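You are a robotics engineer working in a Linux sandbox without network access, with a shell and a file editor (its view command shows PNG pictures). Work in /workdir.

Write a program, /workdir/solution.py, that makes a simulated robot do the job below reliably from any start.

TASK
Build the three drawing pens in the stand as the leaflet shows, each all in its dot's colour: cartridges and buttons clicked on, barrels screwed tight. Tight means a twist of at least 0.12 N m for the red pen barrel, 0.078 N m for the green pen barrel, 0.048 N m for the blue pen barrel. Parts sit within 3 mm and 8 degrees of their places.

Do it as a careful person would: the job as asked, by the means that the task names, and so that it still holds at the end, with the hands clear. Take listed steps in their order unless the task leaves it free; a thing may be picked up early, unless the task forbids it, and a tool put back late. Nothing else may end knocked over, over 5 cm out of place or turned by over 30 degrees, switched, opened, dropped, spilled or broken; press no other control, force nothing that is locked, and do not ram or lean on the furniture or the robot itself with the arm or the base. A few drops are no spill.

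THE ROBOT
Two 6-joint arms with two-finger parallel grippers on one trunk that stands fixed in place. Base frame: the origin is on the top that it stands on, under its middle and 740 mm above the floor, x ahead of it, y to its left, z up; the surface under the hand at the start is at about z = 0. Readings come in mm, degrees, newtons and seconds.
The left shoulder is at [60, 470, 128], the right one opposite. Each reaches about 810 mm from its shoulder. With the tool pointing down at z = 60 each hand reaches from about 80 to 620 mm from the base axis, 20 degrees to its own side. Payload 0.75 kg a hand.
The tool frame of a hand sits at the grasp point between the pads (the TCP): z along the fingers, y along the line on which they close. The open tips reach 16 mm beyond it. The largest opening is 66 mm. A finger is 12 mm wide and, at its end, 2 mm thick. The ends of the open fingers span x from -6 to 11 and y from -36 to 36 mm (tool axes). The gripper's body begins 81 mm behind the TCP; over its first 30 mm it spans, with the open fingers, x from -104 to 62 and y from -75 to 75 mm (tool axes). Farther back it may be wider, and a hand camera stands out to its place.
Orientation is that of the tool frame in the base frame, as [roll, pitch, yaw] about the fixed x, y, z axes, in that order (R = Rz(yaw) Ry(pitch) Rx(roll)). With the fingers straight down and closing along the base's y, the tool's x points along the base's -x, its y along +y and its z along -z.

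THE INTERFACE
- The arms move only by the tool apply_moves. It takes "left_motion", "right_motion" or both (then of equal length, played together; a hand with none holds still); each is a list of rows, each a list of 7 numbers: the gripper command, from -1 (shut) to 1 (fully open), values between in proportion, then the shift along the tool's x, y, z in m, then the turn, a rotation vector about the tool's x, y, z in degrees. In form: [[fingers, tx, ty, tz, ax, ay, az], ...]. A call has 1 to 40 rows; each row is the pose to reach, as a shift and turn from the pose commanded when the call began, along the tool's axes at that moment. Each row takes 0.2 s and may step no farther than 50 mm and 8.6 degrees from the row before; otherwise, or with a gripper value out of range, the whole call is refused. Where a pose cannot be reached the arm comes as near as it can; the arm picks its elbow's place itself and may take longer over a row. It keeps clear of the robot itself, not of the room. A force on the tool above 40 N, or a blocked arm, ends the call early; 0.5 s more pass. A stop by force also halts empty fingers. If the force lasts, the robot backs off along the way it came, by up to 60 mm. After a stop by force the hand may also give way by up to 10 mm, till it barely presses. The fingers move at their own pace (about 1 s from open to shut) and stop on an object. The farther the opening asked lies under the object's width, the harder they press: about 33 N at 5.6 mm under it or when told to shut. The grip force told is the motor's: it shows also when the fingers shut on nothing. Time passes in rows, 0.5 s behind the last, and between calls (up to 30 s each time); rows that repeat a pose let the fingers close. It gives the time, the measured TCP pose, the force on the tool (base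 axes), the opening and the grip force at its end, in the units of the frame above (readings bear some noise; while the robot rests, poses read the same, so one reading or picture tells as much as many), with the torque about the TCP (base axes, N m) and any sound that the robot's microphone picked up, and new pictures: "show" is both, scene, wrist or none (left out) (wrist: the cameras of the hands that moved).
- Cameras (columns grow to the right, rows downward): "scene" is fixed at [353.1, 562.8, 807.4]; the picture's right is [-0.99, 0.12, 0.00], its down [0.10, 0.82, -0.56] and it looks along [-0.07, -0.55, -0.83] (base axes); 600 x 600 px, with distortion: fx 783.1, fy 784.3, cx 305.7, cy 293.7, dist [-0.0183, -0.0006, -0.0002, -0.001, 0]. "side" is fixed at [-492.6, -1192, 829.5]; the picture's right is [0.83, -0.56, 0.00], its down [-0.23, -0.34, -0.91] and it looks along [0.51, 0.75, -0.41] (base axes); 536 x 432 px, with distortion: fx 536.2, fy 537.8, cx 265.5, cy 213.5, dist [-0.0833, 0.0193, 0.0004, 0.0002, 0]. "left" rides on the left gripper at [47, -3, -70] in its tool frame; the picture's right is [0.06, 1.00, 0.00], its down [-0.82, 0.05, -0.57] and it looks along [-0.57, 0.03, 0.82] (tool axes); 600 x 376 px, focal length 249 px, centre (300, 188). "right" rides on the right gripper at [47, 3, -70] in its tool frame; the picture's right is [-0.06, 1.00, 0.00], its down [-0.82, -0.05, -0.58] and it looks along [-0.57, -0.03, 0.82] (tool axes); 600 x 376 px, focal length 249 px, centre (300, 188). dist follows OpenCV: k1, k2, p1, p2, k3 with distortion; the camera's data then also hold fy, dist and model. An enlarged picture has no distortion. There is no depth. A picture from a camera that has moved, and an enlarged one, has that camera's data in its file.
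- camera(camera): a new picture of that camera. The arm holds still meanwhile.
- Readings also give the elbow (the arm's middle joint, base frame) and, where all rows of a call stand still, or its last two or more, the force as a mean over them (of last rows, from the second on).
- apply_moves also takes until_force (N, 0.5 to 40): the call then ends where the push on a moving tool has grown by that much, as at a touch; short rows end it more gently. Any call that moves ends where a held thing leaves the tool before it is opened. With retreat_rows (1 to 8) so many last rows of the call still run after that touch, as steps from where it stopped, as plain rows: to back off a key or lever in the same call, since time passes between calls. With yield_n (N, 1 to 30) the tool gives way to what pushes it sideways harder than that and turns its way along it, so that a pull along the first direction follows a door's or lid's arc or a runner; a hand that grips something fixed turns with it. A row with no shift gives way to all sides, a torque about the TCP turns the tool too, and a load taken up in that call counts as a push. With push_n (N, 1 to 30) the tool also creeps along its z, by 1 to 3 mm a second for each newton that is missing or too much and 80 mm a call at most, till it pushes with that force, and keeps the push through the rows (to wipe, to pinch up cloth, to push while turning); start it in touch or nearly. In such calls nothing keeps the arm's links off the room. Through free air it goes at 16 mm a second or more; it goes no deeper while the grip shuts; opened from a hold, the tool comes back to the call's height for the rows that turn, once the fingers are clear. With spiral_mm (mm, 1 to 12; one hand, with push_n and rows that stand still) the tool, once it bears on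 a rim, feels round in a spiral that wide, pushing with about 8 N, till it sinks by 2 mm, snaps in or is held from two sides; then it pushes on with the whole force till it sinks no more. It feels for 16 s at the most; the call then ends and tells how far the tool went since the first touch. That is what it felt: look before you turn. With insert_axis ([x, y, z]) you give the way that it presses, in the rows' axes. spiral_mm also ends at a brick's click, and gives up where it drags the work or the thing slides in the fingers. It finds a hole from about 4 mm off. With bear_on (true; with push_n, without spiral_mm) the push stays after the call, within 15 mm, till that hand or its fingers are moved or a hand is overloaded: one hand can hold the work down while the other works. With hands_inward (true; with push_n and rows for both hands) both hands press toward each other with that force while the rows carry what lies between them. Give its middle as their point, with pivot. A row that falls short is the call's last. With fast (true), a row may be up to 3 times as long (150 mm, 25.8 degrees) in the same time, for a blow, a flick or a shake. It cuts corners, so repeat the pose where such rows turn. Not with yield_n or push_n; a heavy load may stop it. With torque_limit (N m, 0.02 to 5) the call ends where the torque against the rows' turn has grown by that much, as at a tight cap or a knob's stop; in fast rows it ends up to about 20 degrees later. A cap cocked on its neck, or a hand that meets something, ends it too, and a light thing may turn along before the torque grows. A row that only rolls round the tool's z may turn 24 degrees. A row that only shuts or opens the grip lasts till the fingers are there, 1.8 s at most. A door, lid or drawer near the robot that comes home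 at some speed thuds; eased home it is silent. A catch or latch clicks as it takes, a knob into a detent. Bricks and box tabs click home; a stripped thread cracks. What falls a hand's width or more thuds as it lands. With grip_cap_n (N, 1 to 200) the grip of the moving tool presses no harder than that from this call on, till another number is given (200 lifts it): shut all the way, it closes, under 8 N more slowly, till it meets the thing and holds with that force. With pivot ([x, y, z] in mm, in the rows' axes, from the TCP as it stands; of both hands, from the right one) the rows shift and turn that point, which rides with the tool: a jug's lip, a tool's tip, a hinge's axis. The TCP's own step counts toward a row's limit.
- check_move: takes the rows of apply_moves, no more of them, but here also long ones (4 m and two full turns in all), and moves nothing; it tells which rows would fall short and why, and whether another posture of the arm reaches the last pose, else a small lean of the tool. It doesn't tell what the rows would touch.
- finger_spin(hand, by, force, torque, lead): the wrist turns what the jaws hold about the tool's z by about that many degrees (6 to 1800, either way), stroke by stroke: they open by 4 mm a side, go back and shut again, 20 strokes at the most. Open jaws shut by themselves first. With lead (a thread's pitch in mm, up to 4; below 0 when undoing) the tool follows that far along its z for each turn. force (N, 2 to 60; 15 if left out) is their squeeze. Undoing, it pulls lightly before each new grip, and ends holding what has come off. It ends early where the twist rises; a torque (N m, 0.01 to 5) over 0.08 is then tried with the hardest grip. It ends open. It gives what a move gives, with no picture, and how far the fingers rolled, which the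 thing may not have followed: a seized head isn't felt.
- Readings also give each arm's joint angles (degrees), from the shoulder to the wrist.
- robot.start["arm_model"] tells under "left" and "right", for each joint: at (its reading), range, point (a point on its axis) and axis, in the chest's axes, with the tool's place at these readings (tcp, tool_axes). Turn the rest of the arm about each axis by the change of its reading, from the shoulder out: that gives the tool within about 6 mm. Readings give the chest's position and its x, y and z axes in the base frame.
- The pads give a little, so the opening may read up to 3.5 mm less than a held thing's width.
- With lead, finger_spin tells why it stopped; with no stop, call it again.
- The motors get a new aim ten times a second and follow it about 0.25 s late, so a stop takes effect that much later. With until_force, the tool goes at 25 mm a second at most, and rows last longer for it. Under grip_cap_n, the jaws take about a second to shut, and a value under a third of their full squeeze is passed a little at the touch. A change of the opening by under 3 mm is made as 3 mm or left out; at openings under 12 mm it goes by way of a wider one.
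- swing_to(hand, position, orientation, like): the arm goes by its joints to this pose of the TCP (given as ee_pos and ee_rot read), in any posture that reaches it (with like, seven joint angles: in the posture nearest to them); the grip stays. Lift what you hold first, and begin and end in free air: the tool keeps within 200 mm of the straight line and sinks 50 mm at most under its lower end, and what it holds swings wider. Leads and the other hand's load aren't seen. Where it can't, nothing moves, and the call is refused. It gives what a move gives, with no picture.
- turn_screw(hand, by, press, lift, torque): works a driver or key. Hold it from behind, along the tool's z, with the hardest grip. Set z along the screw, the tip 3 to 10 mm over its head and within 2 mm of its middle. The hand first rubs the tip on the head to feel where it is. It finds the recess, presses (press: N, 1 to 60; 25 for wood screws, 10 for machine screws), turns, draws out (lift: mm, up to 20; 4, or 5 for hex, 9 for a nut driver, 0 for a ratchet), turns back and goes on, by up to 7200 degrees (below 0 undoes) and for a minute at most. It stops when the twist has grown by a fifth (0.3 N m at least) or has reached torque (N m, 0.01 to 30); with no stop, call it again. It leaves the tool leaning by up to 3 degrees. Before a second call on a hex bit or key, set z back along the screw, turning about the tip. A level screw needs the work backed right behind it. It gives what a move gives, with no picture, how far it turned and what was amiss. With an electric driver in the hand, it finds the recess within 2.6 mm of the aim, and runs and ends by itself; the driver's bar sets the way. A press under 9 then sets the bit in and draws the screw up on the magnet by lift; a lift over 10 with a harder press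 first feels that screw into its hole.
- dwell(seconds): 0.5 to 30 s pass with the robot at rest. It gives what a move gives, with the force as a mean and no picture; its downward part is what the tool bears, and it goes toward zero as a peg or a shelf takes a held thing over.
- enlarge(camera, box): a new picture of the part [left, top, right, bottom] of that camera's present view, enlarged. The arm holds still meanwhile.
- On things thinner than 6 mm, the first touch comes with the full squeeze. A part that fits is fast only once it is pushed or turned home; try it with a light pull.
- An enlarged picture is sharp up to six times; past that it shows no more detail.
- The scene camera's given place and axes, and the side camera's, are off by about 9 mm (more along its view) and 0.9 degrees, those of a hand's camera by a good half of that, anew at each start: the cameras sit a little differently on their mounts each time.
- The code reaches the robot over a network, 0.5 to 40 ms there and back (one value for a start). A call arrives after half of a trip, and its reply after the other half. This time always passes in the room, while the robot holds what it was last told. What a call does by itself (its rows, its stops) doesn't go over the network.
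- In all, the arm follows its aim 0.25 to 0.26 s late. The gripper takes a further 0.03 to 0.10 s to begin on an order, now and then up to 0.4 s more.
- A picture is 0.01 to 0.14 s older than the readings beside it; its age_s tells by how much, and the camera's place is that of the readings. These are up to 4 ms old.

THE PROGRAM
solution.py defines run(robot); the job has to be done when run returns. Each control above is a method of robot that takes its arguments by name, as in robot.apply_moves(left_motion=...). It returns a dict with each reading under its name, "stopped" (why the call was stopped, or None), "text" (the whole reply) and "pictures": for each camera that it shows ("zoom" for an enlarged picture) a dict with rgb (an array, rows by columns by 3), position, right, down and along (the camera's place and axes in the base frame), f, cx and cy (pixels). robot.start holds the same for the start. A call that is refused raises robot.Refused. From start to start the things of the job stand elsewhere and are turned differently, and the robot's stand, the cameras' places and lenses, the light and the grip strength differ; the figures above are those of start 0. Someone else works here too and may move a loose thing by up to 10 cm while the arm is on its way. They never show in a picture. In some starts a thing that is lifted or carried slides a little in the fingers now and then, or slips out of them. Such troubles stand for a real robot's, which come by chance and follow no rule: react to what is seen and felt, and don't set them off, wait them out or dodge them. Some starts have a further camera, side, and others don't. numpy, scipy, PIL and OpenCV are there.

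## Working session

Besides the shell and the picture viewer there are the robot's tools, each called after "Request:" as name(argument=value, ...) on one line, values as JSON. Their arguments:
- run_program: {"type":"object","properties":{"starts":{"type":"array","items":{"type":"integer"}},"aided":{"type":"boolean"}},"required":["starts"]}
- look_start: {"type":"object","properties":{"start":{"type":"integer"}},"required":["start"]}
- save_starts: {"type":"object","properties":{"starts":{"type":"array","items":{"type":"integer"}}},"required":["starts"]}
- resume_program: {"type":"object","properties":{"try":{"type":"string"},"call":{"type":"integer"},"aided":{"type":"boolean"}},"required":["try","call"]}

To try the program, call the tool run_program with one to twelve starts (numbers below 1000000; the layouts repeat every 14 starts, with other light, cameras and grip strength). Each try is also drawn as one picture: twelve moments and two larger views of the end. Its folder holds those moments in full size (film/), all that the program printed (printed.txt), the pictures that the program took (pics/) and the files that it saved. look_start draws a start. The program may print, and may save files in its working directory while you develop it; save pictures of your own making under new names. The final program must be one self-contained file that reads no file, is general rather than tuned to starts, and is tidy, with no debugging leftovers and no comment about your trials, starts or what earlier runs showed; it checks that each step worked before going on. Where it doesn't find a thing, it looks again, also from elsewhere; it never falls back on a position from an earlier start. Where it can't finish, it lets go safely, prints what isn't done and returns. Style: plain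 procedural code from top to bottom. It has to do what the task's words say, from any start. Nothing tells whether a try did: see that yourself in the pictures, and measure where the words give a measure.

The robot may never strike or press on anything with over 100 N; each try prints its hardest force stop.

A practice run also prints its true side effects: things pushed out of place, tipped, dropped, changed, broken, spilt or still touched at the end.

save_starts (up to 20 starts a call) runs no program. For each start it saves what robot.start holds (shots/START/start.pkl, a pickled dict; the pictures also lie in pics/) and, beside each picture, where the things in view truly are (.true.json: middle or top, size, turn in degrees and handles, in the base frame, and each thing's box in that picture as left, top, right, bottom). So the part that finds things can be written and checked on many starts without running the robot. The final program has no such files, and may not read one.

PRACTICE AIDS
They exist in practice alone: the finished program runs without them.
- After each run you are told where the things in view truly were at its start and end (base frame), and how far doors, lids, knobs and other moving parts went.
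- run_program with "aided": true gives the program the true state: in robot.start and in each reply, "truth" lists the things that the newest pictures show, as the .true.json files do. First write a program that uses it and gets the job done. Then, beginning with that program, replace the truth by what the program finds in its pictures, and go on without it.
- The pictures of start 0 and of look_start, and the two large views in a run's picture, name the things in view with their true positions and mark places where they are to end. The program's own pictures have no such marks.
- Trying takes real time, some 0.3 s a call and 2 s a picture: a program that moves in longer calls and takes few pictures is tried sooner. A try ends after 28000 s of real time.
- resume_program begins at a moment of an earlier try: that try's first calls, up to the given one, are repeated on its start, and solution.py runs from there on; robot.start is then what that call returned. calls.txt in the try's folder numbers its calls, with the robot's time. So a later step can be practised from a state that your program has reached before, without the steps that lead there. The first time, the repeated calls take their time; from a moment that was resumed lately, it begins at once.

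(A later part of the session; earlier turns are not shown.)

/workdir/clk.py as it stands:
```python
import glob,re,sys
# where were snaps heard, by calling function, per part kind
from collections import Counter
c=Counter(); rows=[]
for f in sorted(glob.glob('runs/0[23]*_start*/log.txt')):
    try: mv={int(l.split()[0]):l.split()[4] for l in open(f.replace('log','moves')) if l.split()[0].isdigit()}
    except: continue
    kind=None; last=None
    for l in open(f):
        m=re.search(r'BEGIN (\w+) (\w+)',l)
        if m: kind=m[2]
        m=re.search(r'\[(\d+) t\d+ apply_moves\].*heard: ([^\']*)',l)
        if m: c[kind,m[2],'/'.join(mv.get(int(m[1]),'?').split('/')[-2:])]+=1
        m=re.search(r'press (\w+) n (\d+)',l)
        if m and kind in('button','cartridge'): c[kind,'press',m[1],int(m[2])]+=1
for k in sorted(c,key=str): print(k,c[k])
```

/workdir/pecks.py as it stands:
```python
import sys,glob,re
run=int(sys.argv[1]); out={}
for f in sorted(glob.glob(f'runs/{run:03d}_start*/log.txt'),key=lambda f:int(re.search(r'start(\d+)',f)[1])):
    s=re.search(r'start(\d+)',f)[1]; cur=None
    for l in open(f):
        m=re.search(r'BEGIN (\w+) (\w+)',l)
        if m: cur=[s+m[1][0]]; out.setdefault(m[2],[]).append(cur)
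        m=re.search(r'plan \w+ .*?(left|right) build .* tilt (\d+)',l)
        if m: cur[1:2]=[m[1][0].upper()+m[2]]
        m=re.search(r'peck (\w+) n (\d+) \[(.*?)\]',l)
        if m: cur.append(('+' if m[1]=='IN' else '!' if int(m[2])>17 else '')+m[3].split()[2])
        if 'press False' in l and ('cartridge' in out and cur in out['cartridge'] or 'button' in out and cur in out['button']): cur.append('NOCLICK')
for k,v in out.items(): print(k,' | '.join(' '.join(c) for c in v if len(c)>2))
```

Request:
run_program(starts=[77,85,86,87,88,89,90,92,93,94,95,96], aided=true)

```text
start 77: the program ran to its end; ended at 1473 s after 824 calls; force stops 0; side effects: none; picture: runs/040_start77/film.png
truly, at the start (base frame, mm): red nib unit middle [369.0, 263.0, 20.0], turned 113.0 degrees; green nib unit middle [357.0, 168.0, 20.0], turned -49.0 degrees; blue nib unit middle [222.0, 343.0, 20.0], turned -82.0 degrees; red ink cartridge middle [395.0, 210.0, 40.0], turned -90.0 degrees; red pen barrel middle [395.0, -130.0, 55.0], turned -90.0 degrees; red end button middle [206.0, -113.0, 20.0], turned 179.0 degrees; green ink cartridge middle [395.0, 320.0, 40.0], turned -90.0 degrees; green pen barrel middle [395.0, -185.0, 55.0], turned -90.0 degrees; green end button middle [436.0, 90.0, 20.0], turned -30.0 degrees; blue ink cartridge middle [395.0, 265.0, 40.0], turned -90.0 degrees; blue pen barrel middle [395.0, -240.0, 55.0], turned -90.0 degrees; blue end button middle [202.0, -160.0, 20.0], turned -157.0 degrees; pen stand middle [345.0, 40.0, 30.0], turned -90.0 degrees; pen parts board middle [345.0, 40.0, 19.0], turned -90.0 degrees
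truly, at the end (base frame, mm): red nib unit middle [352.0, 100.0, 47.0], turned -90.0 degrees; green nib unit middle [352.0, 40.0, 47.0], turned 28.0 degrees; blue nib unit middle [352.0, -20.0, 47.0], turned -31.0 degrees; red ink cartridge middle [353.0, 100.0, 92.0], turned -111.0 degrees; red pen barrel middle [352.0, 100.0, 100.0], turned -149.0 degrees; red end button middle [352.0, 100.0, 141.0], turned -140.0 degrees; green ink cartridge middle [352.0, 40.0, 91.0], turned -123.0 degrees; green pen barrel middle [352.0, 40.0, 100.0], turned 32.0 degrees; green end button middle [352.0, 40.0, 141.0], turned 60.0 degrees; blue ink cartridge middle [352.0, -20.0, 91.0], turned 109.0 degrees; blue pen barrel middle [352.0, -20.0, 100.0], turned 69.0 degrees; blue end button middle [352.0, -20.0, 141.0], turned -34.0 degrees
All three pens are built.

start 85: the program ran to its end; ended at 1538 s after 814 calls; force stops 0; side effects: none; picture: runs/040_start85/film.png
truly, at the start (base frame, mm): red nib unit middle [389.0, 254.0, 20.0], turned -163.0 degrees; green nib unit middle [424.0, 36.0, 20.0], turned -122.0 degrees; blue nib unit middle [337.0, 396.0, 8.0], turned -124.0 degrees; red ink cartridge middle [345.0, 210.0, 40.0], turned -90.0 degrees; red pen barrel middle [345.0, -130.0, 55.0], turned -90.0 degrees; red end button middle [387.0, -243.0, 20.0], turned 93.0 degrees; green ink cartridge middle [345.0, 320.0, 40.0], turned -90.0 degrees; green pen barrel middle [345.0, -185.0, 55.0], turned -90.0 degrees; green end button middle [366.0, -34.0, 20.0], turned 45.0 degrees; blue ink cartridge middle [345.0, 265.0, 40.0], turned -90.0 degrees; blue pen barrel middle [345.0, -240.0, 55.0], turned -90.0 degrees; blue end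 button middle [205.0, -112.0, 20.0], turned 12.0 degrees
truly, at the end (base frame, mm): red nib unit middle [303.0, 100.0, 47.0], turned -150.0 degrees; green nib unit middle [303.0, 40.0, 47.0], turned 27.0 degrees; blue nib unit middle [302.0, -20.0, 47.0], turned 149.0 degrees; red ink cartridge middle [303.0, 101.0, 91.0], turned -111.0 degrees; red pen barrel middle [303.0, 100.0, 100.0], turned 160.0 degrees; red end button middle [303.0, 100.0, 141.0], turned -102.0 degrees; green ink cartridge middle [303.0, 40.0, 91.0], turned -122.0 degrees; green pen barrel middle [303.0, 40.0, 100.0], turned 69.0 degrees; green end button middle [303.0, 40.0, 141.0], turned -64.0 degrees; blue ink cartridge middle [302.0, -20.0, 91.0], turned 127.0 degrees; blue pen barrel middle [302.0, -20.0, 100.0], turned -172.0 degrees; blue end button middle [302.0, -20.0, 141.0], turned 84.0 degrees
All three pens are built.

start 86: the program ran to its end; ended at 1529 s after 817 calls; force stops 0; side effects: none; picture: runs/040_start86/film.png
truly, at the start (base frame, mm): red nib unit middle [432.0, 145.0, 20.0], turned -61.0 degrees; green nib unit middle [444.0, -8.0, 20.0], turned -52.0 degrees; blue nib unit middle [358.0, 292.0, 20.0], turned -102.0 degrees; red ink cartridge middle [395.0, 210.0, 40.0], turned -90.0 degrees; red pen barrel middle [395.0, -130.0, 55.0], turned -90.0 degrees; red end button middle [438.0, -284.0, 20.0], turned -98.0 degrees; green ink cartridge middle [395.0, 320.0, 40.0], turned -90.0 degrees; green pen barrel middle [395.0, -185.0, 55.0], turned -90.0 degrees; green end button middle [448.0, -54.0, 20.0], turned -60.0 degrees; blue ink cartridge middle [395.0, 265.0, 40.0], turned -90.0 degrees; blue pen barrel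 middle [395.0, -240.0, 55.0], turned -90.0 degrees; blue end button middle [349.0, -242.0, 20.0], turned -50.0 degrees
truly, at the end (base frame, mm): red nib unit middle [352.0, 101.0, 47.0], turned 28.0 degrees; green nib unit middle [353.0, 41.0, 47.0], turned 29.0 degrees; blue nib unit middle [353.0, -19.0, 47.0], turned -31.0 degrees; red ink cartridge middle [352.0, 101.0, 91.0], turned -104.0 degrees; red pen barrel middle [352.0, 101.0, 100.0], turned -143.0 degrees; red end button middle [352.0, 101.0, 141.0], turned -157.0 degrees; green ink cartridge middle [353.0, 41.0, 91.0], turned -122.0 degrees; green pen barrel middle [353.0, 41.0, 100.0], turned -171.0 degrees; green end button middle [353.0, 41.0, 141.0], turned -78.0 degrees; blue ink cartridge middle [353.0, -19.0, 91.0], turned 108.0 degrees; blue pen barrel middle [353.0, -19.0, 100.0], turned 167.0 degrees; blue end button middle [353.0, -19.0, 141.0], turned -147.0 degrees
the blue nib unit is not in its place
All three pens are built.

start 87: the program ran to its end; ended at 1441 s after 740 calls; force stops 0; side effects: none; picture: runs/040_start87/film.png
truly, at the start (base frame, mm): red nib unit middle [416.0, 100.0, 20.0], turned 135.0 degrees; green nib unit middle [339.0, 174.0, 20.0], turned 11.0 degrees; blue nib unit middle [222.0, 320.0, 20.0], turned 57.0 degrees; red ink cartridge middle [395.0, 210.0, 40.0], turned -90.0 degrees; red pen barrel middle [395.0, -130.0, 55.0], turned -90.0 degrees; red end button middle [413.0, -286.0, 20.0], turned 52.0 degrees; green ink cartridge middle [395.0, 320.0, 40.0], turned -90.0 degrees; green pen barrel middle [395.0, -185.0, 55.0], turned -90.0 degrees; green end button middle [337.0, -171.0, 20.0], turned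 -13.0 degrees; blue ink cartridge middle [395.0, 265.0, 40.0], turned -90.0 degrees; blue pen barrel middle [395.0, -240.0, 55.0], turned -90.0 degrees; blue end button middle [237.0, -260.0, 20.0], turned -31.0 degrees; pen stand middle [345.0, 40.0, 30.0], turned -90.0 degrees; pen parts board middle [345.0, 40.0, 19.0], turned -90.0 degrees; drawing pen set leaflet middle [619.0, 15.0, 133.0], turned -90.0 degrees
truly, at the end (base frame, mm): red nib unit middle [353.0, 100.0, 47.0], turned 27.0 degrees; green nib unit middle [353.0, 40.0, 47.0], turned 28.0 degrees; blue nib unit middle [352.0, -20.0, 47.0], turned -32.0 degrees; red ink cartridge middle [353.0, 100.0, 91.0], turned -113.0 degrees; red pen barrel middle [353.0, 100.0, 100.0], turned -149.0 degrees; red end button middle [353.0, 100.0, 141.0], turned -7.0 degrees; green ink cartridge middle [353.0, 40.0, 91.0], turned -122.0 degrees; green pen barrel middle [353.0, 40.0, 100.0], turned -166.0 degrees; green end button middle [353.0, 40.0, 141.0], turned -122.0 degrees; blue ink cartridge middle [352.0, -20.0, 91.0], turned 117.0 degrees; blue pen barrel middle [352.0, -20.0, 100.0], turned 147.0 degrees; blue end button middle [352.0, -20.0, 141.0], turned -140.0 degrees
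All three pens are built.

start 88: the program ran to its end; ended at 1589 s after 813 calls; force stops 0; side effects: none; picture: runs/040_start88/film.png
truly, at the start (base frame, mm): red nib unit middle [350.0, 223.0, 20.0], turned -5.0 degrees; green nib unit middle [424.0, 237.0, 20.0], turned -105.0 degrees; blue nib unit middle [363.0, 330.0, 20.0], turned 47.0 degrees; red ink cartridge middle [395.0, 210.0, 40.0], turned -90.0 degrees; red pen barrel middle [395.0, -130.0, 55.0], turned -90.0 degrees; red end button middle [236.0, -217.0, 20.0], turned 10.0 degrees; green ink cartridge middle [395.0, 320.0, 40.0], turned -90.0 degrees; green pen barrel middle [395.0, -185.0, 55.0], turned -90.0 degrees; green end button middle [412.0, 71.0, 20.0], turned 78.0 degrees; blue ink cartridge middle [395.0, 265.0, 40.0], turned -90.0 degrees; blue pen barrel middle [395.0, -240.0, 55.0], turned -90.0 degrees; blue end button middle [412.0, -289.0, 20.0], turned 96.0 degrees; pen stand middle [345.0, 40.0, 30.0], turned -90.0 degrees
truly, at the end (base frame, mm): red nib unit middle [353.0, 100.0, 47.0], turned -152.0 degrees; green nib unit middle [353.0, 40.0, 47.0], turned -90.0 degrees; blue nib unit middle [353.0, -20.0, 47.0], turned -32.0 degrees; red ink cartridge middle [353.0, 100.0, 91.0], turned -103.0 degrees; red pen barrel middle [353.0, 100.0, 100.0], turned 174.0 degrees; red end button middle [353.0, 100.0, 141.0], turned 151.0 degrees; green ink cartridge middle [353.0, 40.0, 91.0], turned -116.0 degrees; green pen barrel middle [353.0, 40.0, 100.0], turned 36.0 degrees; green end button middle [353.0, 40.0, 141.0], turned 118.0 degrees; blue ink cartridge middle [353.0, -20.0, 91.0], turned 19.0 degrees; blue pen barrel middle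 [353.0, -20.0, 100.0], turned 58.0 degrees; blue end button middle [353.0, -20.0, 141.0], turned -113.0 degrees
All three pens are built.

start 89: the program ran to its end; ended at 1564 s after 798 calls; force stops 0; side effects: none; picture: runs/040_start89/film.png
truly, at the start (base frame, mm): red nib unit middle [388.0, 34.0, 20.0], turned -1.0 degrees; green nib unit middle [286.0, 217.0, 20.0], turned -142.0 degrees; blue nib unit middle [233.0, 356.0, 20.0], turned 148.0 degrees; red ink cartridge middle [345.0, 210.0, 40.0], turned -90.0 degrees; red pen barrel middle [345.0, -130.0, 55.0], turned -90.0 degrees; red end button middle [430.0, -255.0, 20.0], turned -173.0 degrees; green ink cartridge middle [345.0, 320.0, 40.0], turned -90.0 degrees; green pen barrel middle [345.0, -185.0, 55.0], turned -90.0 degrees; green end button middle [294.0, 166.0, 20.0], turned -116.0 degrees; blue ink cartridge middle [345.0, 265.0, 40.0], turned -90.0 degrees; blue pen barrel middle [345.0, -240.0, 55.0], turned -90.0 degrees; blue end button middle [397.0, -198.0, 20.0], turned -90.0 degrees; pen stand middle [295.0, 40.0, 30.0], turned -90.0 degrees; pen parts board middle [295.0, 40.0, 19.0], turned -90.0 degrees; drawing pen set leaflet middle [567.0, 60.0, 133.0], turned -91.0 degrees
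truly, at the end (base frame, mm): red nib unit middle [303.0, 100.0, 47.0], turned -150.0 degrees; green nib unit middle [303.0, 40.0, 47.0], turned 27.0 degrees; blue nib unit middle [303.0, -20.0, 47.0], turned -92.0 degrees; red ink cartridge middle [303.0, 100.0, 91.0], turned -110.0 degrees; red pen barrel middle [303.0, 100.0, 100.0], turned 166.0 degrees; red end button middle [303.0, 100.0, 141.0], turned -52.0 degrees; green ink cartridge middle [303.0, 40.0, 91.0], turned -123.0 degrees; green pen barrel middle [303.0, 40.0, 100.0], turned 5.0 degrees; green end button middle [303.0, 40.0, 141.0], turned 114.0 degrees; blue ink cartridge middle [303.0, -20.0, 91.0], turned 137.0 degrees; blue pen barrel middle [303.0, -20.0, 100.0], turned 38.0 degrees; blue end button middle [303.0, -20.0, 141.0], turned 132.0 degrees
All three pens are built.

start 90: the program ran to its end; ended at 1500 s after 787 calls; force stops 0; side effects: none; picture: runs/040_start90/film.png
truly, at the start (base frame, mm): red nib unit middle [369.0, 179.0, 20.0], turned -32.0 degrees; green nib unit middle [305.0, 162.0, 26.0], turned 60.0 degrees; blue nib unit middle [218.0, 338.0, 20.0], turned -47.0 degrees; red ink cartridge middle [395.0, 210.0, 40.0], turned -90.0 degrees; red pen barrel middle [395.0, -130.0, 55.0], turned -90.0 degrees; red end button middle [422.0, -197.0, 20.0], turned -174.0 degrees; green ink cartridge middle [395.0, 320.0, 40.0], turned -90.0 degrees; green pen barrel middle [395.0, -185.0, 55.0], turned -90.0 degrees; green end button middle [464.0, -16.0, 20.0], turned 88.0 degrees; blue ink cartridge middle [395.0, 265.0, 40.0], turned -90.0 degrees; blue pen barrel middle [395.0, -240.0, 55.0], turned -90.0 degrees; blue end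 button middle [197.0, -26.0, 20.0], turned 155.0 degrees
truly, at the end (base frame, mm): red nib unit middle [353.0, 100.0, 47.0], turned -151.0 degrees; green nib unit middle [353.0, 40.0, 47.0], turned 28.0 degrees; blue nib unit middle [353.0, -20.0, 47.0], turned -33.0 degrees; red ink cartridge middle [353.0, 100.0, 91.0], turned -102.0 degrees; red pen barrel middle [353.0, 100.0, 100.0], turned -142.0 degrees; red end button middle [353.0, 100.0, 141.0], turned 78.0 degrees; green ink cartridge middle [353.0, 40.0, 91.0], turned -123.0 degrees; green pen barrel middle [353.0, 40.0, 100.0], turned -169.0 degrees; green end button middle [353.0, 40.0, 141.0], turned 59.0 degrees; blue ink cartridge middle [353.0, -20.0, 91.0], turned 27.0 degrees; blue pen barrel middle [353.0, -20.0, 100.0], turned 158.0 degrees; blue end button middle [353.0, -20.0, 141.0], turned 15.0 degrees
All three pens are built.

start 92: the program ran to its end; ended at 1469 s after 770 calls; force stops 0; side effects: none; picture: runs/040_start92/film.png
truly, at the start (base frame, mm): red nib unit middle [277.0, 109.0, 20.0], turned -87.0 degrees; green nib unit middle [461.0, 297.0, 20.0], turned -40.0 degrees; blue nib unit middle [196.0, 372.0, 20.0], turned -17.0 degrees; red ink cartridge middle [395.0, 260.0, 40.0], turned -90.0 degrees; red pen barrel middle [395.0, -80.0, 55.0], turned -90.0 degrees; red end button middle [209.0, -150.0, 20.0], turned 63.0 degrees; green ink cartridge middle [395.0, 370.0, 40.0], turned -90.0 degrees; green pen barrel middle [395.0, -135.0, 55.0], turned -90.0 degrees; green end button middle [493.0, 122.0, 20.0], turned 89.0 degrees; blue ink cartridge middle [395.0, 315.0, 40.0], turned -90.0 degrees; blue pen barrel middle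 [395.0, -190.0, 55.0], turned -90.0 degrees; blue end button middle [365.0, -264.0, 7.0], turned 179.0 degrees; pen stand middle [345.0, 90.0, 30.0], turned -90.0 degrees; pen parts board middle [345.0, 90.0, 19.0], turned -90.0 degrees
truly, at the end (base frame, mm): red nib unit middle [352.0, 151.0, 47.0], turned -151.0 degrees; green nib unit middle [352.0, 91.0, 47.0], turned -150.0 degrees; blue nib unit middle [352.0, 31.0, 47.0], turned 28.0 degrees; red ink cartridge middle [352.0, 151.0, 91.0], turned -111.0 degrees; red pen barrel middle [352.0, 151.0, 100.0], turned 8.0 degrees; red end button middle [352.0, 151.0, 141.0], turned -176.0 degrees; green ink cartridge middle [352.0, 91.0, 91.0], turned -121.0 degrees; green pen barrel middle [352.0, 91.0, 100.0], turned -146.0 degrees; green end button middle [352.0, 91.0, 141.0], turned -139.0 degrees; blue ink cartridge middle [352.0, 31.0, 91.0], turned -121.0 degrees; blue pen barrel middle [352.0, 31.0, 100.0], turned -172.0 degrees; blue end button middle [352.0, 31.0, 141.0], turned -90.0 degrees
All three pens are built.

start 93: the program ran to its end; ended at 1582 s after 885 calls; force stops 0; side effects: none; picture: runs/040_start93/film.png
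truly, at the start (base frame, mm): red nib unit middle [472.0, 93.0, 20.0], turned -20.0 degrees; green nib unit middle [410.0, 145.0, 20.0], turned -59.0 degrees; blue nib unit middle [256.0, 78.0, 20.0], turned 162.0 degrees; red ink cartridge middle [395.0, 210.0, 40.0], turned -90.0 degrees; red pen barrel middle [395.0, -130.0, 55.0], turned -90.0 degrees; red end button middle [385.0, -296.0, 20.0], turned 77.0 degrees; green ink cartridge middle [395.0, 320.0, 40.0], turned -90.0 degrees; green pen barrel middle [395.0, -185.0, 55.0], turned -90.0 degrees; green end button middle [284.0, -101.0, 20.0], turned 83.0 degrees; blue ink cartridge middle [395.0, 265.0, 40.0], turned -90.0 degrees; blue pen barrel middle [395.0, -240.0, 55.0], turned -90.0 degrees; blue end button middle [257.0, -228.0, 20.0], turned 161.0 degrees; pen stand middle [345.0, 40.0, 30.0], turned -90.0 degrees; pen parts board middle [345.0, 40.0, 19.0], turned -90.0 degrees; drawing pen set leaflet middle [614.0, 9.0, 133.0], turned -89.0 degrees
truly, at the end (base frame, mm): red nib unit middle [353.0, 100.0, 47.0], turned -151.0 degrees; green nib unit middle [353.0, 40.0, 47.0], turned 150.0 degrees; blue nib unit middle [352.0, -20.0, 47.0], turned -30.0 degrees; red ink cartridge middle [353.0, 100.0, 91.0], turned -112.0 degrees; red pen barrel middle [353.0, 100.0, 100.0], turned -142.0 degrees; red end button middle [353.0, 100.0, 141.0], turned 8.0 degrees; green ink cartridge middle [353.0, 40.0, 91.0], turned -119.0 degrees; green pen barrel middle [353.0, 40.0, 100.0], turned 39.0 degrees; green end button middle [353.0, 40.0, 141.0], turned 0.0 degrees; blue ink cartridge middle [352.0, -20.0, 91.0], turned 110.0 degrees; blue pen barrel middle [352.0, -20.0, 100.0], turned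 33.0 degrees; blue end button middle [352.0, -20.0, 141.0], turned -66.0 degrees
All three pens are built.

start 94: the program ran to its end; ended at 1565 s after 785 calls; force stops 0; side effects: none; picture: runs/040_start94/film.png
truly, at the start (base frame, mm): red nib unit middle [304.0, 177.0, 20.0], turned 167.0 degrees; green nib unit middle [279.0, 87.0, 20.0], turned -136.0 degrees; blue nib unit middle [431.0, 310.0, 20.0], turned 100.0 degrees; red ink cartridge middle [395.0, 210.0, 40.0], turned -90.0 degrees; red pen barrel middle [395.0, -130.0, 55.0], turned -90.0 degrees; red end button middle [459.0, -292.0, 20.0], turned -100.0 degrees; green ink cartridge middle [395.0, 320.0, 40.0], turned -90.0 degrees; green pen barrel middle [395.0, -185.0, 55.0], turned -90.0 degrees; green end button middle [457.0, 57.0, 20.0], turned 146.0 degrees; blue ink cartridge middle [395.0, 265.0, 40.0], turned -90.0 degrees; blue pen barrel middle [395.0, -240.0, 55.0], turned -90.0 degrees; blue end button middle [204.0, -167.0, 20.0], turned 161.0 degrees
truly, at the end (base frame, mm): red nib unit middle [353.0, 100.0, 47.0], turned -150.0 degrees; green nib unit middle [353.0, 40.0, 47.0], turned 28.0 degrees; blue nib unit middle [352.0, -19.0, 47.0], turned -31.0 degrees; red ink cartridge middle [353.0, 100.0, 91.0], turned -101.0 degrees; red pen barrel middle [353.0, 100.0, 100.0], turned -150.0 degrees; red end button middle [353.0, 100.0, 141.0], turned -159.0 degrees; green ink cartridge middle [353.0, 41.0, 91.0], turned -123.0 degrees; green pen barrel middle [353.0, 40.0, 100.0], turned 69.0 degrees; green end button middle [353.0, 40.0, 141.0], turned -113.0 degrees; blue ink cartridge middle [352.0, -19.0, 91.0], turned 109.0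 degrees; blue pen barrel middle [352.0, -19.0, 100.0], turned 170.0 degrees; blue end button middle [352.0, -19.0, 141.0], turned 44.0 degrees
All three pens are built.

start 95: the program ran to its end; ended at 1658 s after 909 calls; force stops 0; side effects: none; picture: runs/040_start95/film.png
truly, at the start (base frame, mm): red nib unit middle [456.0, 100.0, 20.0], turned 168.0 degrees; green nib unit middle [351.0, -111.0, 20.0], turned 131.0 degrees; blue nib unit middle [458.0, 297.0, 20.0], turned -135.0 degrees; red ink cartridge middle [395.0, 210.0, 40.0], turned -90.0 degrees; red pen barrel middle [395.0, -130.0, 55.0], turned -90.0 degrees; red end button middle [228.0, -287.0, 20.0], turned 13.0 degrees; green ink cartridge middle [395.0, 320.0, 40.0], turned -90.0 degrees; green pen barrel middle [395.0, -185.0, 55.0], turned -90.0 degrees; green end button middle [277.0, -95.0, 20.0], turned -147.0 degrees; blue ink cartridge middle [395.0, 265.0, 40.0], turned -90.0 degrees; blue pen barrel middle [395.0, -240.0, 55.0], turned -90.0 degrees; blue end button middle [426.0, -276.0, 20.0], turned -73.0 degrees; pen stand middle [345.0, 40.0, 30.0], turned -90.0 degrees; pen parts board middle [345.0, 40.0, 19.0], turned -90.0 degrees
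truly, at the end (base frame, mm): red nib unit middle [353.0, 101.0, 47.0], turned -150.0 degrees; green nib unit middle [353.0, 40.0, 47.0], turned -150.0 degrees; blue nib unit middle [353.0, -20.0, 47.0], turned -32.0 degrees; red ink cartridge middle [353.0, 101.0, 91.0], turned -101.0 degrees; red pen barrel middle [353.0, 101.0, 100.0], turned -142.0 degrees; red end button middle [353.0, 101.0, 141.0], turned -177.0 degrees; green ink cartridge middle [353.0, 40.0, 91.0], turned -130.0 degrees; green pen barrel middle [353.0, 40.0, 100.0], turned -158.0 degrees; green end button middle [353.0, 40.0, 141.0], turned -96.0 degrees; blue ink cartridge middle [353.0, -20.0, 91.0], turned 108.0 degrees; blue pen barrel middle [353.0, -20.0, 100.0], turned 153.0 degrees; blue end button middle [353.0, -20.0, 141.0], turned -153.0 degrees
All three pens are built.

start 96: the program ran to its end; ended at 1433 s after 746 calls; force stops 0; side effects: none; picture: runs/040_start96/film.png
truly, at the start (base frame, mm): red nib unit middle [490.0, 245.0, 20.0], turned 179.0 degrees; green nib unit middle [439.0, 18.0, 20.0], turned -167.0 degrees; blue nib unit middle [272.0, 64.0, 20.0], turned -41.0 degrees; red ink cartridge middle [395.0, 210.0, 40.0], turned -90.0 degrees; red pen barrel middle [395.0, -130.0, 55.0], turned -90.0 degrees; red end button middle [447.0, -295.0, 20.0], turned -47.0 degrees; green ink cartridge middle [395.0, 320.0, 40.0], turned -90.0 degrees; green pen barrel middle [395.0, -185.0, 55.0], turned -90.0 degrees; green end button middle [439.0, 108.0, 20.0], turned 3.0 degrees; blue ink cartridge middle [395.0, 265.0, 40.0], turned -90.0 degrees; blue pen barrel middle [395.0, -240.0, 55.0], turned -90.0 degrees; blue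 end button middle [477.0, -200.0, 20.0], turned 103.0 degrees
truly, at the end (base frame, mm): red nib unit middle [353.0, 100.0, 47.0], turned -150.0 degrees; green nib unit middle [352.0, 40.0, 47.0], turned -151.0 degrees; blue nib unit middle [352.0, -20.0, 47.0], turned -33.0 degrees; red ink cartridge middle [353.0, 100.0, 91.0], turned -101.0 degrees; red pen barrel middle [353.0, 100.0, 100.0], turned 178.0 degrees; red end button middle [353.0, 100.0, 141.0], turned 94.0 degrees; green ink cartridge middle [352.0, 40.0, 91.0], turned -122.0 degrees; green pen barrel middle [352.0, 40.0, 100.0], turned 30.0 degrees; green end button middle [352.0, 40.0, 141.0], turned 96.0 degrees; blue ink cartridge middle [352.0, -20.0, 91.0], turned 17.0 degrees; blue pen barrel middle [352.0, -20.0, 100.0], turned 57.0 degrees; blue end button middle [352.0, -20.0, 141.0], turned -177.0 degrees
All three pens are built.
```

```bash
cd /workdir && for s in 77 85 86 87 88 89 90 92 93 94 95 96; do echo "== $s"; grep -h "LEANED\|LEANS\|UPRIGHT\|EARLY\|SETBACK\|EXCEPTION" runs/040_start$s/log.txt | sed 's/^\[[0-9]* t[0-9]*\] *//' | cut -c1-70 | tr '\n' '|'; echo; done; python3 clk.py | head -20
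```

```text
== 77
LEANED 275 8.6 [ 12.06  53.54 133.33]|EARLY True|EARLY True|LEANED 4 7.9 [ 13.76 -56.19 133.12]|
== 85
EARLY True|LEANED 179 11.0 [  5.1   59.21 133.71]|EARLY True|LEANED 281 7.6 [  9.32 -63.3  133.79]|
== 86
SETBACK in finish the blue nib unit is not in its place|EARLY True|LEANED 280 9.4 [  7.32  -4.9  133.77]|EARLY True|LEANED 214 10.0 [  3.89 -64.48 133.62]|
== 87
EARLY True|LEANED 140 8.9 [  8.76   4.53 133.48]|EARLY True|LEANED 302 7.0 [ 10.74 -59.14 133.82]|
== 88
EARLY True|EARLY True|LEANED 343 8.8 [ 13.51  -4.44 133.27]|LEANED 328 7.9 [  9.16 -61.73 134.03]|
== 89
EARLY True|LEANED 85 8.7 [ 12.26  68.72 133.12]|EARLY True|LEANED 189 10.9 [  3.75 -62.99 133.45]|
== 90
EARLY True|LEANED 295 9.7 [  7.46  58.54 134.02]|LEANED 182 10.2 [  5.52  -1.54 133.51]|EARLY True|
== 92
EARLY True|LEANED 36 8.6 [ 11.71  64.02 133.35]|LEANED 355 9.5 [ 14.47  -3.35 133.71]|EARLY False|
== 93
LEANED 222 8.5 [  6.8   56.92 133.43]|EARLY True|EARLY True|LEANED 42 8.8 [ 13.15 -55.09 134.26]|
== 94
LEANED 76 10.4 [ 12.57  73.44 133.25]|LEANS [ 11.58  70.23 134.  ]|UPRIGHT [  8.16  59.57 133.48]|EARLY True|EARLY True|LEANED 294 9.8 [  8.79 -65.05 133.58]|
== 95
EARLY True|LEANED 149 8.1 [  3.23   2.6  134.85]|EARLY True|LEANED 198 7.2 [  6.2  -59.69 136.23]|
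== 96
EARLY True|LEANED 62 9.1 [ 13.97  69.31 133.12]|LEANED 220 10.9 [  5.65  -4.35 132.87]|EARLY True|
('button', 'press', 'False', 6) 2
('button', 'press', 'True', 1) 33
('button', 'press', 'True', 2) 2
('button', 'press', 'True', 3) 1
('button', 'snap', 'press_home/lean_on') 36
('cartridge', 'press', 'True', 2) 9
('cartridge', 'press', 'True', 3) 19
('cartridge', 'press', 'True', 4) 7
('cartridge', 'press', 'True', 5) 1
('cartridge', 'snap', 'press_home/lean_on') 36
```

```bash
cd /workdir && awk '/BEGIN blue nib/{p=1} p{print} /DONE blue nib/{exit}' runs/040_start86/log.txt | cut -c1-190; python3 pecks.py 040
```

```text
[168 t412] BEGIN blue nib unit
[168 t412] plan blue nib unit left shift merit -3.0 tilt 120 q [-78.  23. 103.  32.  36. 114.] cpu 1.3
[173 t431]   rest blue nib unit o [ 12.  244.5  19.1] mid [ 14.2 255.3  19.3] ax [11.6 56.1] head 78 sc 230 sh [0.9  0.91] shift [ 0.  -0.  -0.7 -0.1]
[178 t437] picked 15.8
[185 t448]   settle False 3 [ 0.8 -0.7  2.1] [-0.   0.5  0.3]
[188 t452] put down [-128.43  -42.93   19.5 ]
[188 t452] plan blue nib unit right build merit -1.6 tilt 45 q [ 74.  49.  57. -47.  88. -70.] cpu 0.0
[194 t475]   rest blue nib unit o [-107.5  -55.9   19.3] mid [-115.8  -48.7   19.3] ax [-43.3  37.5] head 139 sc 60 sh [0.8] shift [0. 0.]
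[194 t475] plan blue nib unit right build merit -2.0 tilt 50 q [ 75.  50.  57. -51.  90. -69.] cpu 0.0
[198 t488]   rest blue nib unit o [-124.8  -40.8   19.4] mid [-116.4  -47.9   19.4] ax [ 43.9 -36.9] head -40 sc 155 sh [0.87 0.79] shift [-0.  -0.   0.2  0.1]
[198 t488] plan blue nib unit right build merit -1.6 tilt 45 q [ 74.  49.  57. -47.  88. -70.] cpu 0.0
[202 t502]   rest blue nib unit o [-124.7  -41.2   19.4] mid [-116.2  -48.2   19.4] ax [ 44.3 -36.4] head -39 sc 159 sh [0.78 0.87] shift [-0.  -0.   0.1  0.3]
[210 t512] picked 15.2
[215 t530]   post [-0.59 -0.77 -0.25] dist 188 cpu 0.7
[218 t530]   hand blue nib unit o [  8.8 -60.5  83.7] mid [  8.9 -60.5  94.7] ax [ 0.3 -0. ] head -6 sc 80 sh [0.62 0.83] shift [-0.2 -0.  -0.   0. ] cut [ 0.1  0.1 -0.5  0.  -0.3  2.2] open
[222 t536]   peck IN n 4 [0.5 0.1 7.4] [-0.5  0.9]
[233 t546]   press None n 11 [ 0.7 -0.1  6.5] [-1.   0.6]
[239 t550]   pen blue nib unit o [  8.7 -59.8  46.5] mid [  8.8 -59.7  57.5] ax [0.1 0.5] head 80 sc 44 sh [0.63 0.6 ] shift [-0.1  0.5  0.   0. ] cut [1.0, 0.3]
[239 t550]   inspect 7.5
[239 t550] SETBACK in finish the blue nib unit is not in its place
[239 t550] clear hand left
[241 t553] clear hand right
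[243 t556] BEGIN blue nib unit
[243 t556] plan blue nib unit right build merit -4.7 tilt 50 q [ 75.  50.  57. -52.  90. -68.] cpu 0.0
[248 t574]   rest blue nib unit o [  9.3 -59.3  39.1] mid [  9.3 -59.3  50.1] ax [-0. -0.] head -119 sc 41 sh [0.73] shift [-0. -0.]
[248 t574] DONE blue nib unit
nib 77r L45 +6.7 | 77g L45 +4.1 | 77b R45 +5. | 85r L45 +7. | 85g L45 +4. | 85b L50 +2.5 | 86r L50 8. +4.8 | 86g L45 +6.6 | 86b R45 +7.4 | 87r L45 +6.5 | 87g L45 +1.3 | 87b L45 +6.6 | 88r L45 7.8 +3.3 | 88g L45 +4.1 | 88b R45 +4.3 | 89r L45 +4.8 | 89g L45 +3.2 | 89b R45 +7.5 | 90r L45 +5.1 | 90g L45 +4.1 | 90b R45 8.6 +6.8 | 92r L45 +6.4 | 92g L45 +4.2 | 92b L45 +2. | 93r L50 +1.2 | 93g L45 +6.4 | 93b R45 +1.9 | 94r L45 +4.6 | 94g L45 +3.8 | 94b L50 +2.8 | 95r L45 +3.3 | 95g L45 +5.7 | 95b R45 +6.8 | 96r L45 +2.2 | 96g L45 +7. | 96b L45 +3.6
cartridge 77r L0 +5.2 | 77g L0 +4.8 | 77b L15 +5.5 | 85r L0 +5.2 | 85g L0 +4.7 | 85b L15 +5.7 | 86r L0 7.1 7. +6. | 86g L0 +5.5 | 86b L15 +4.7 | 87r L0 +5.3 | 87g L0 +5.8 | 87b L15 +5.4 | 88r L0 6.7 +5. | 88g L0 +5.1 | 88b L15 +4.9 | 89r L0 +4.8 | 89g L0 +5. | 89b L15 6.9 +5.2 | 90r L0 +4.4 | 90g L0 +4.8 | 90b L15 +5. | 92r L0 +4.9 | 92g L0 +5.2 | 92b L0 +4.6 | 93r L0 +5. | 93g L0 +5.5 | 93b L15 6.4 6.4 6.4 7.8 7.8 7.6 7.8 6.3 6.6 6.2 6. 7.2 +5.8 | 94r L0 +4.8 | 94g L0 +5. | 94b L15 +5.3 | 95r L0 +5.1 | 95g L0 +5.1 | 95b L15 6.8 7.5 7.6 +5.7 | 96r L0 +4.9 | 96g L0 +4.9 | 96b L15 +4.8
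barrel 77r R45 52. 54.9 52.4 53.9 +50.3 | 77g R30 +51. | 77b R15 +51.4 | 85r R30 +47.8 | 85g R15 !56.3 51.9 +48.7 | 85b R15 +49.8 | 86r R45 +46.8 | 86g R30 +48.8 | 86b R15 +42.4 | 87r R45 +48.3 | 87g R30 +49. | 87b R15 +48.9 | 88r R45 +47.6 | 88g R30 +48.8 | 88b R15 +47.3 | 89r R30 +48.6 | 89g R30 +46.7 | 89b R15 +46.7 | 90r R45 +51.4 | 90g R30 +49.5 | 90b R15 +49.2 | 92r L30 +49.6 | 92g R45 +50. | 92b R30 +48.9 | 93r R45 +50.4 | 93g R30 +44.3 | 93b R15 +44.2 | 94r R45 +47.9 | 94g R30 +47.9 | 94b R15 +47.4 | 95r R45 +43.6 | 95g R30 +47.7 | 95b R15 +45.5 | 96r R45 +48.2 | 96g R30 +49.2 | 96b R15 +49.2
button 77r L15 5.9 +0.9 | 77g L0 +1.3 | 77b R15 +1.3 | 85r R30 5.8 +1.1 | 85g R15 +3.3 | 85b R0 +1.1 | 86r R45 +1.1 | 86g R30 +3.6 | 86b R15 +1. | 87r R45 +1. | 87g R30 +1.6 | 87b R15 +1.4 | 88r R45 +2.3 | 88g L0 +1.3 | 88b R15 +2.1 | 89r R30 +1.1 | 89g L0 +1. | 89b R0 +1.1 | 90r R30 +1.2 | 90g R30 +1.1 | 90b R15 +1.3 | 92r L30 +2.1 | 92g L0 +2.1 | 92b R45 +1.7 | 93r R45 +1. | 93g L15 +2.2 | 93b R15 +2. | 94r R45 +1. | 94g L15 +3.1 | 94b R15 +0.9 | 95r R45 +1.6 | 95g L15 5.2 4.9 +3.6 | 95b R15 6.1 4.1 5.8 7.8 +1.1 | 96r R45 +2.1 | 96g L0 +0.8 | 96b R15 +3.2
```

```bash
cd /workdir && awk '/BEGIN blue cartridge/{p=1} p{print} /DONE blue cartridge/{exit}' runs/040_start93/log.txt | sed 's/blue //; s/mid \[[^]]*\] //' | cut -c1-190; echo; awk '/BEGIN blue cartridge/{p=1} p{print} /DONE blue cartridge/{exit}' runs/040_start95/log.txt | sed 's/blue //; s/mid \[[^]]*\] //' | cut -c1-190
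```

```text
[288 t597] BEGIN cartridge
[288 t597] plan cartridge left build merit -0.6 tilt 15 q [-65.  39.  55.  14.  75. 121.] cpu 0.4
[293 t614]   rest cartridge o [ 50.8 225.3  15.8] ax [-0.1  0. ] head 158 sc 94 sh [0.91 0.95] shift [ 0.  -0.  -0.  -0.1]
[298 t621] picked 7.2
[302 t636]   post [ 0.11  0.95 -0.28] dist 239 cpu 1.0
[307 t637]   pen nib unit o [  8.3 -59.4  38.8] ax [-0.8 -2.7] head -106 sc 78 sh [0.72 0.75] shift [-0.1 -0.   0.  -0. ] [0.3, 0.3]
[307 t637]   hand cartridge o [ -2.5 -56.   90.1] ax [ 0.3 -0.6] head -66 sc 71 sh [0.76 0.93] shift [-0.  0. -0.  0.] cut [ 0.9  0.1  1.4 -0.1 -0.4 -0. ] open 7.2
[313 t643]   peck rim n 6 [ 0.  -0.6  6.4] [ 0.1 -0.2]
[318 t647]   peck rim n 5 [ 0.6 -1.   6.4] [-0.1  0.2]
[325 t650]   pen nib unit o [  7.9 -59.6  38.4] ax [ 0.3 -1.2] head -75 sc 84 sh [0.83 0.68] shift [ 0.  0. -0. -0.] [0.3, 0.3]
[325 t650]   hand cartridge o [ -1.1 -59.9  87.7] ax [-0.1  0. ] head 180 sc 77 sh [0.78 0.95] shift [-0.  0. -0.  0.] cut [-0.  -0.2  0.  -0.1  0.2 -0. ] open 7.2
[330 t655]   peck rim n 5 [0.4 0.3 6.4] [-0.1 -0.4]
[337 t661]   peck rim n 7 [ 0.8 -1.4  7.8] [-0.1  0.3]
[344 t664]   pen nib unit o [  7.8 -59.7  38.1] ax [ 0.6 -0.6] head -42 sc 70 sh [0.79 0.63] shift [-0.   0.1 -0.1  0. ] [0.3, 0.3]
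[344 t664]   hand cartridge o [  0.6 -58.4  90.6] ax [-0.5  0.2] head 155 sc 88 sh [0.86 0.96] shift [ 0. -0.  0. -0.] cut [-0.1  0.2 -0.4 -0.   0.5 -0. ] open 7.2
[358 t676]   peck rim n 14 [ 1.6 -3.   7.8] [-0.4  0.2]
[368 t684]   peck rim n 10 [ 1.4 -0.9  7.6] [-0.3  0. ]
[371 t692]   post [-0.58  0.78 -0.25] dist 189 cpu 1.1
[376 t693]   pen nib unit o [  7.5 -59.8  38.8] ax [ 1.3 -0.4] head -17 sc 133 sh [0.8  0.95] shift [ 0.  -0.   0.1  0. ] [0.3, 0.3]
[376 t693]   hand cartridge o [  1.5 -57.8  93.1] ax [ 0.8 -0.2] head -12 sc 91 sh [0.78 0.94] shift [ 0.  0. -0.  0.] cut [-0.3 -0.3  0.1 -0.5 -1.2 -0. ] open 7.2
[383 t700]   peck rim n 7 [ 0.4 -1.4  7.8] [0.1 0.2]
[390 t706]   peck rim n 7 [-0.1  0.1  6.3] [ 0.2 -0.3]
[397 t708]   pen nib unit o [  7.7 -60.   38.9] ax [ 1.1 -0.2] head -12 sc 136 sh [0.84 0.9 ] shift [ 0. -0.  0.  0.] [0.3, 0.3]
[397 t708]   hand cartridge o [ -0.1 -57.9  90.8] ax [-0. -0.] head -151 sc 94 sh [0.79 0.94] shift [ 0.  0. -0.  0.] cut [ 0.4 -0.  -0.1 -0.3 -0.3  0. ] open 7.2
[402 t713]   peck rim n 5 [ 0.6 -0.3  6.6] [ 0.2 -0.2]
[409 t719]   peck rim n 7 [0.4 0.1 6.2] [ 0.1 -0.1]
[416 t721]   pen nib unit o [  7.5 -59.8  39. ] ax [ 1.6 -0.6] head -22 sc 144 sh [0.85 0.93] shift [ 0.  0. -0.  0.] [0.3, 0.3]
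[416 t721]   hand cartridge o [  0.9 -58.7  94.9] ax [0.  0.6] head 86 sc 91 sh [0.69 0.97] shift [ 0.  0. -0. -0.] cut [-0.1  0.2  0.   0.  -0.2  0. ] open 7.2
[425 t730]   peck rim n 9 [-0.4  2.   6. ] [ 0.5 -0.6]
[434 t738]   peck rim n 9 [-0.1  0.2  7.2] [ 0.2 -0.2]
[438 t753]   post [ 0.75  0.55 -0.36] dist 299 cpu 1.6
[443 t754]   pen nib unit o [  7.6 -60.1  39.2] ax [0.9 0.3] head 21 sc 98 sh [0.72 0.86] shift [ 0. -0.  0.  0.] [0.3, 0.3]
[443 t754]   hand cartridge o [  0.1 -58.7  95.6] ax [-1.   1.1] head 133 sc 85 sh [0.79 0.96] shift [-0.  0. -0. -0.] cut [-0.3 -0.   0.   0.5  1.1 -0. ] open 7.2
[449 t760]   peck IN n 6 [-0.   0.1  5.8] [-0.  -0.6]
   [452 t763 apply_moves]  ['heard: snap']
[452 t763]   press None n 3 [ 0.1  0.8 -0.1] [-0.2 -0.1]
[458 t767]   pen cartridge o [  7.9 -59.9  66.9] ax [-0.2  0.3] head 114 sc 145 sh [0.89 0.95] shift [-0.   0.1 -0.  -0.1] [0.3, 0.3]
[458 t767]   inspect -0.1
[458 t767] DONE cartridge

[345 t745] BEGIN cartridge
[345 t745] plan cartridge left build merit -0.6 tilt 15 q [-63.  39.  55.  11.  77. 125.] cpu 0.4
[350 t761]   rest cartridge o [ 50.  225.1  15.9] ax [-0.1 -0. ] head -150 sc 94 sh [0.92 0.93] shift [ 0.  -0.  -0.4  0.5]
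[359 t770] picked 7.2
[363 t788]   post [-0.13  0.95 -0.28] dist 191 cpu 1.0
[368 t789]   pen nib unit o [  7.9 -60.   39.2] ax [ 0.3 -0.7] head -62 sc 80 sh [0.76 0.74] shift [-0.   0.  -0.1  0. ] [0.3, 0.3]
[368 t789]   hand cartridge o [ -0.7 -58.4  91.8] ax [0.5 0. ] head 3 sc 71 sh [0.74 0.95] shift [-0. -0.  0.  0.] cut [ 1.8  0.1  2.1  0.  -0.8 -0. ] open 7.2
[378 t798]   peck rim n 10 [ 0.3 -0.5  6.8] [ 0.1 -0.2]
[386 t804]   peck rim n 8 [ 1.8 -2.1  7.5] [-0.3  0.3]
[393 t806]   pen nib unit o [  8.1 -59.9  39.1] ax [ 0.3 -0.8] head -71 sc 79 sh [0.74 0.74] shift [-0. -0.  0.  0.] [0.3, 0.3]
[393 t806]   hand cartridge o [ -0.1 -59.4  90.8] ax [0.  0.2] head 83 sc 63 sh [0.61 0.96] shift [-0. -0.  0.  0.] cut [ 0.2  0.  -0.3  0.  -0.1 -0. ] open 7.2
[396 t810]   peck rim n 3 [ 0.4 -0.4  7.6] [-0.  -0.1]
[402 t815]   peck IN n 6 [ 0.6 -0.1  5.7] [ 0.3 -0.6]
   [405 t818 apply_moves]  ['heard: snap']
[405 t818]   press None n 3 [0.  0.1 1.5] [ 0.1 -0.2]
[411 t822]   pen cartridge o [  8.2 -60.3  67.2] ax [-0.8  0.2] head 164 sc 132 sh [0.83 0.92] shift [-0. -0.  0.  0.] [0.3, 0.3]
[411 t822]   inspect 0.2
[411 t822] DONE cartridge
```

```bash
cd /workdir && for r in 32 33 37 40; do python3 pecks.py $r | grep ^cartridge | tr '|' '\n' | awk 'NF>3' | tr '\n' '|'; echo; done; for r in 32 33 37 40; do python3 pecks.py $r | grep ^cartridge | grep -o '+[0-9.]*'; done | sort | uniq -c | tr '\n' ' '; echo;  for r in 32 33 34 37 40; do python3 pecks.py $r | grep "^nib\|^barrel\|^button" | tr '|' '\n' | awk 'NF>5' | tr '\n' '|'; echo; done
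```

```text
cartridge 15r L0 +5. | 23g L0 7.4 7.4 7.8 8.7 7.7 7.6 7.4 7.5 7.1 +5.6 | 23b L15 6.4 +5.5 | 24b L15 6.1 6.4 +5.6 | 26b L15 6.7 !14.8 6.9 +5.6 |
cartridge 28r L0 +4.9 | 28g L0 7.4 +5.7 | 30g L0 6.1 +5. | 40b L15 7.6 +5.8 |
cartridge 54r L0 +4.7 | 56g L0 6.6 6.7 6.7 +5.6 | 57b L15 7.1 +5.5 | 59b L15 6.6 +5.7 | 60r L0 6.1 +5.1 | 64g L0 6. +4.9 | 72r L0 7. 7.2 +5.3 | 72g L0 6.4 +5.8 |
cartridge 77r L0 +5.2 | 86r L0 7.1 7. +6. | 88r L0 6.7 +5. | 89b L15 6.9 +5.2 | 93b L15 6.4 6.4 6.4 7.8 7.8 7.6 7.8 6.3 6.6 6.2 6. 7.2 +5.8 | 95b L15 6.8 7.5 7.6 +5.7 |
      1 +3.9       1 +4.3       1 +4.4       2 +4.6       8 +4.7      14 +4.8      11 +4.9      17 +5.      17 +5.1      13 +5.2      12 +5.3       6 +5.4       6 +5.5       7 +5.6       8 +5.7       5 +5.8       1 +5.9       1 +6. 
 20r R45 54.6 54.7 54.4 +49.1 | 21g L0 6.4 6.4 6.6 9.7 6.7 6.6 6.5 6.2 7.5 7.2 7.3 7.5 6.7 6.6 7.2 6.9 6.7 6.9 +3.3 | 23g L15 6.4 6.5 6.7 6.8 7.1 7. 7.3 7.5 7.7 7.5 7.3 7.5 7.6 7.4 7.5 7.7 7.6 7.4 6.3 +1.9 |


nib 54r L45 7.7 8.3 +7.6 | 64r L30 51.6 53.1 52.2 +50.5 | 57r R30 +1.7 NOCLICK 4.7 +1.9 NOCLICK +3.4 |
barrel 77r R45 52. 54.9 52.4 53.9 +50.3 | 95b R15 6.1 4.1 5.8 7.8 +1.1 |
```

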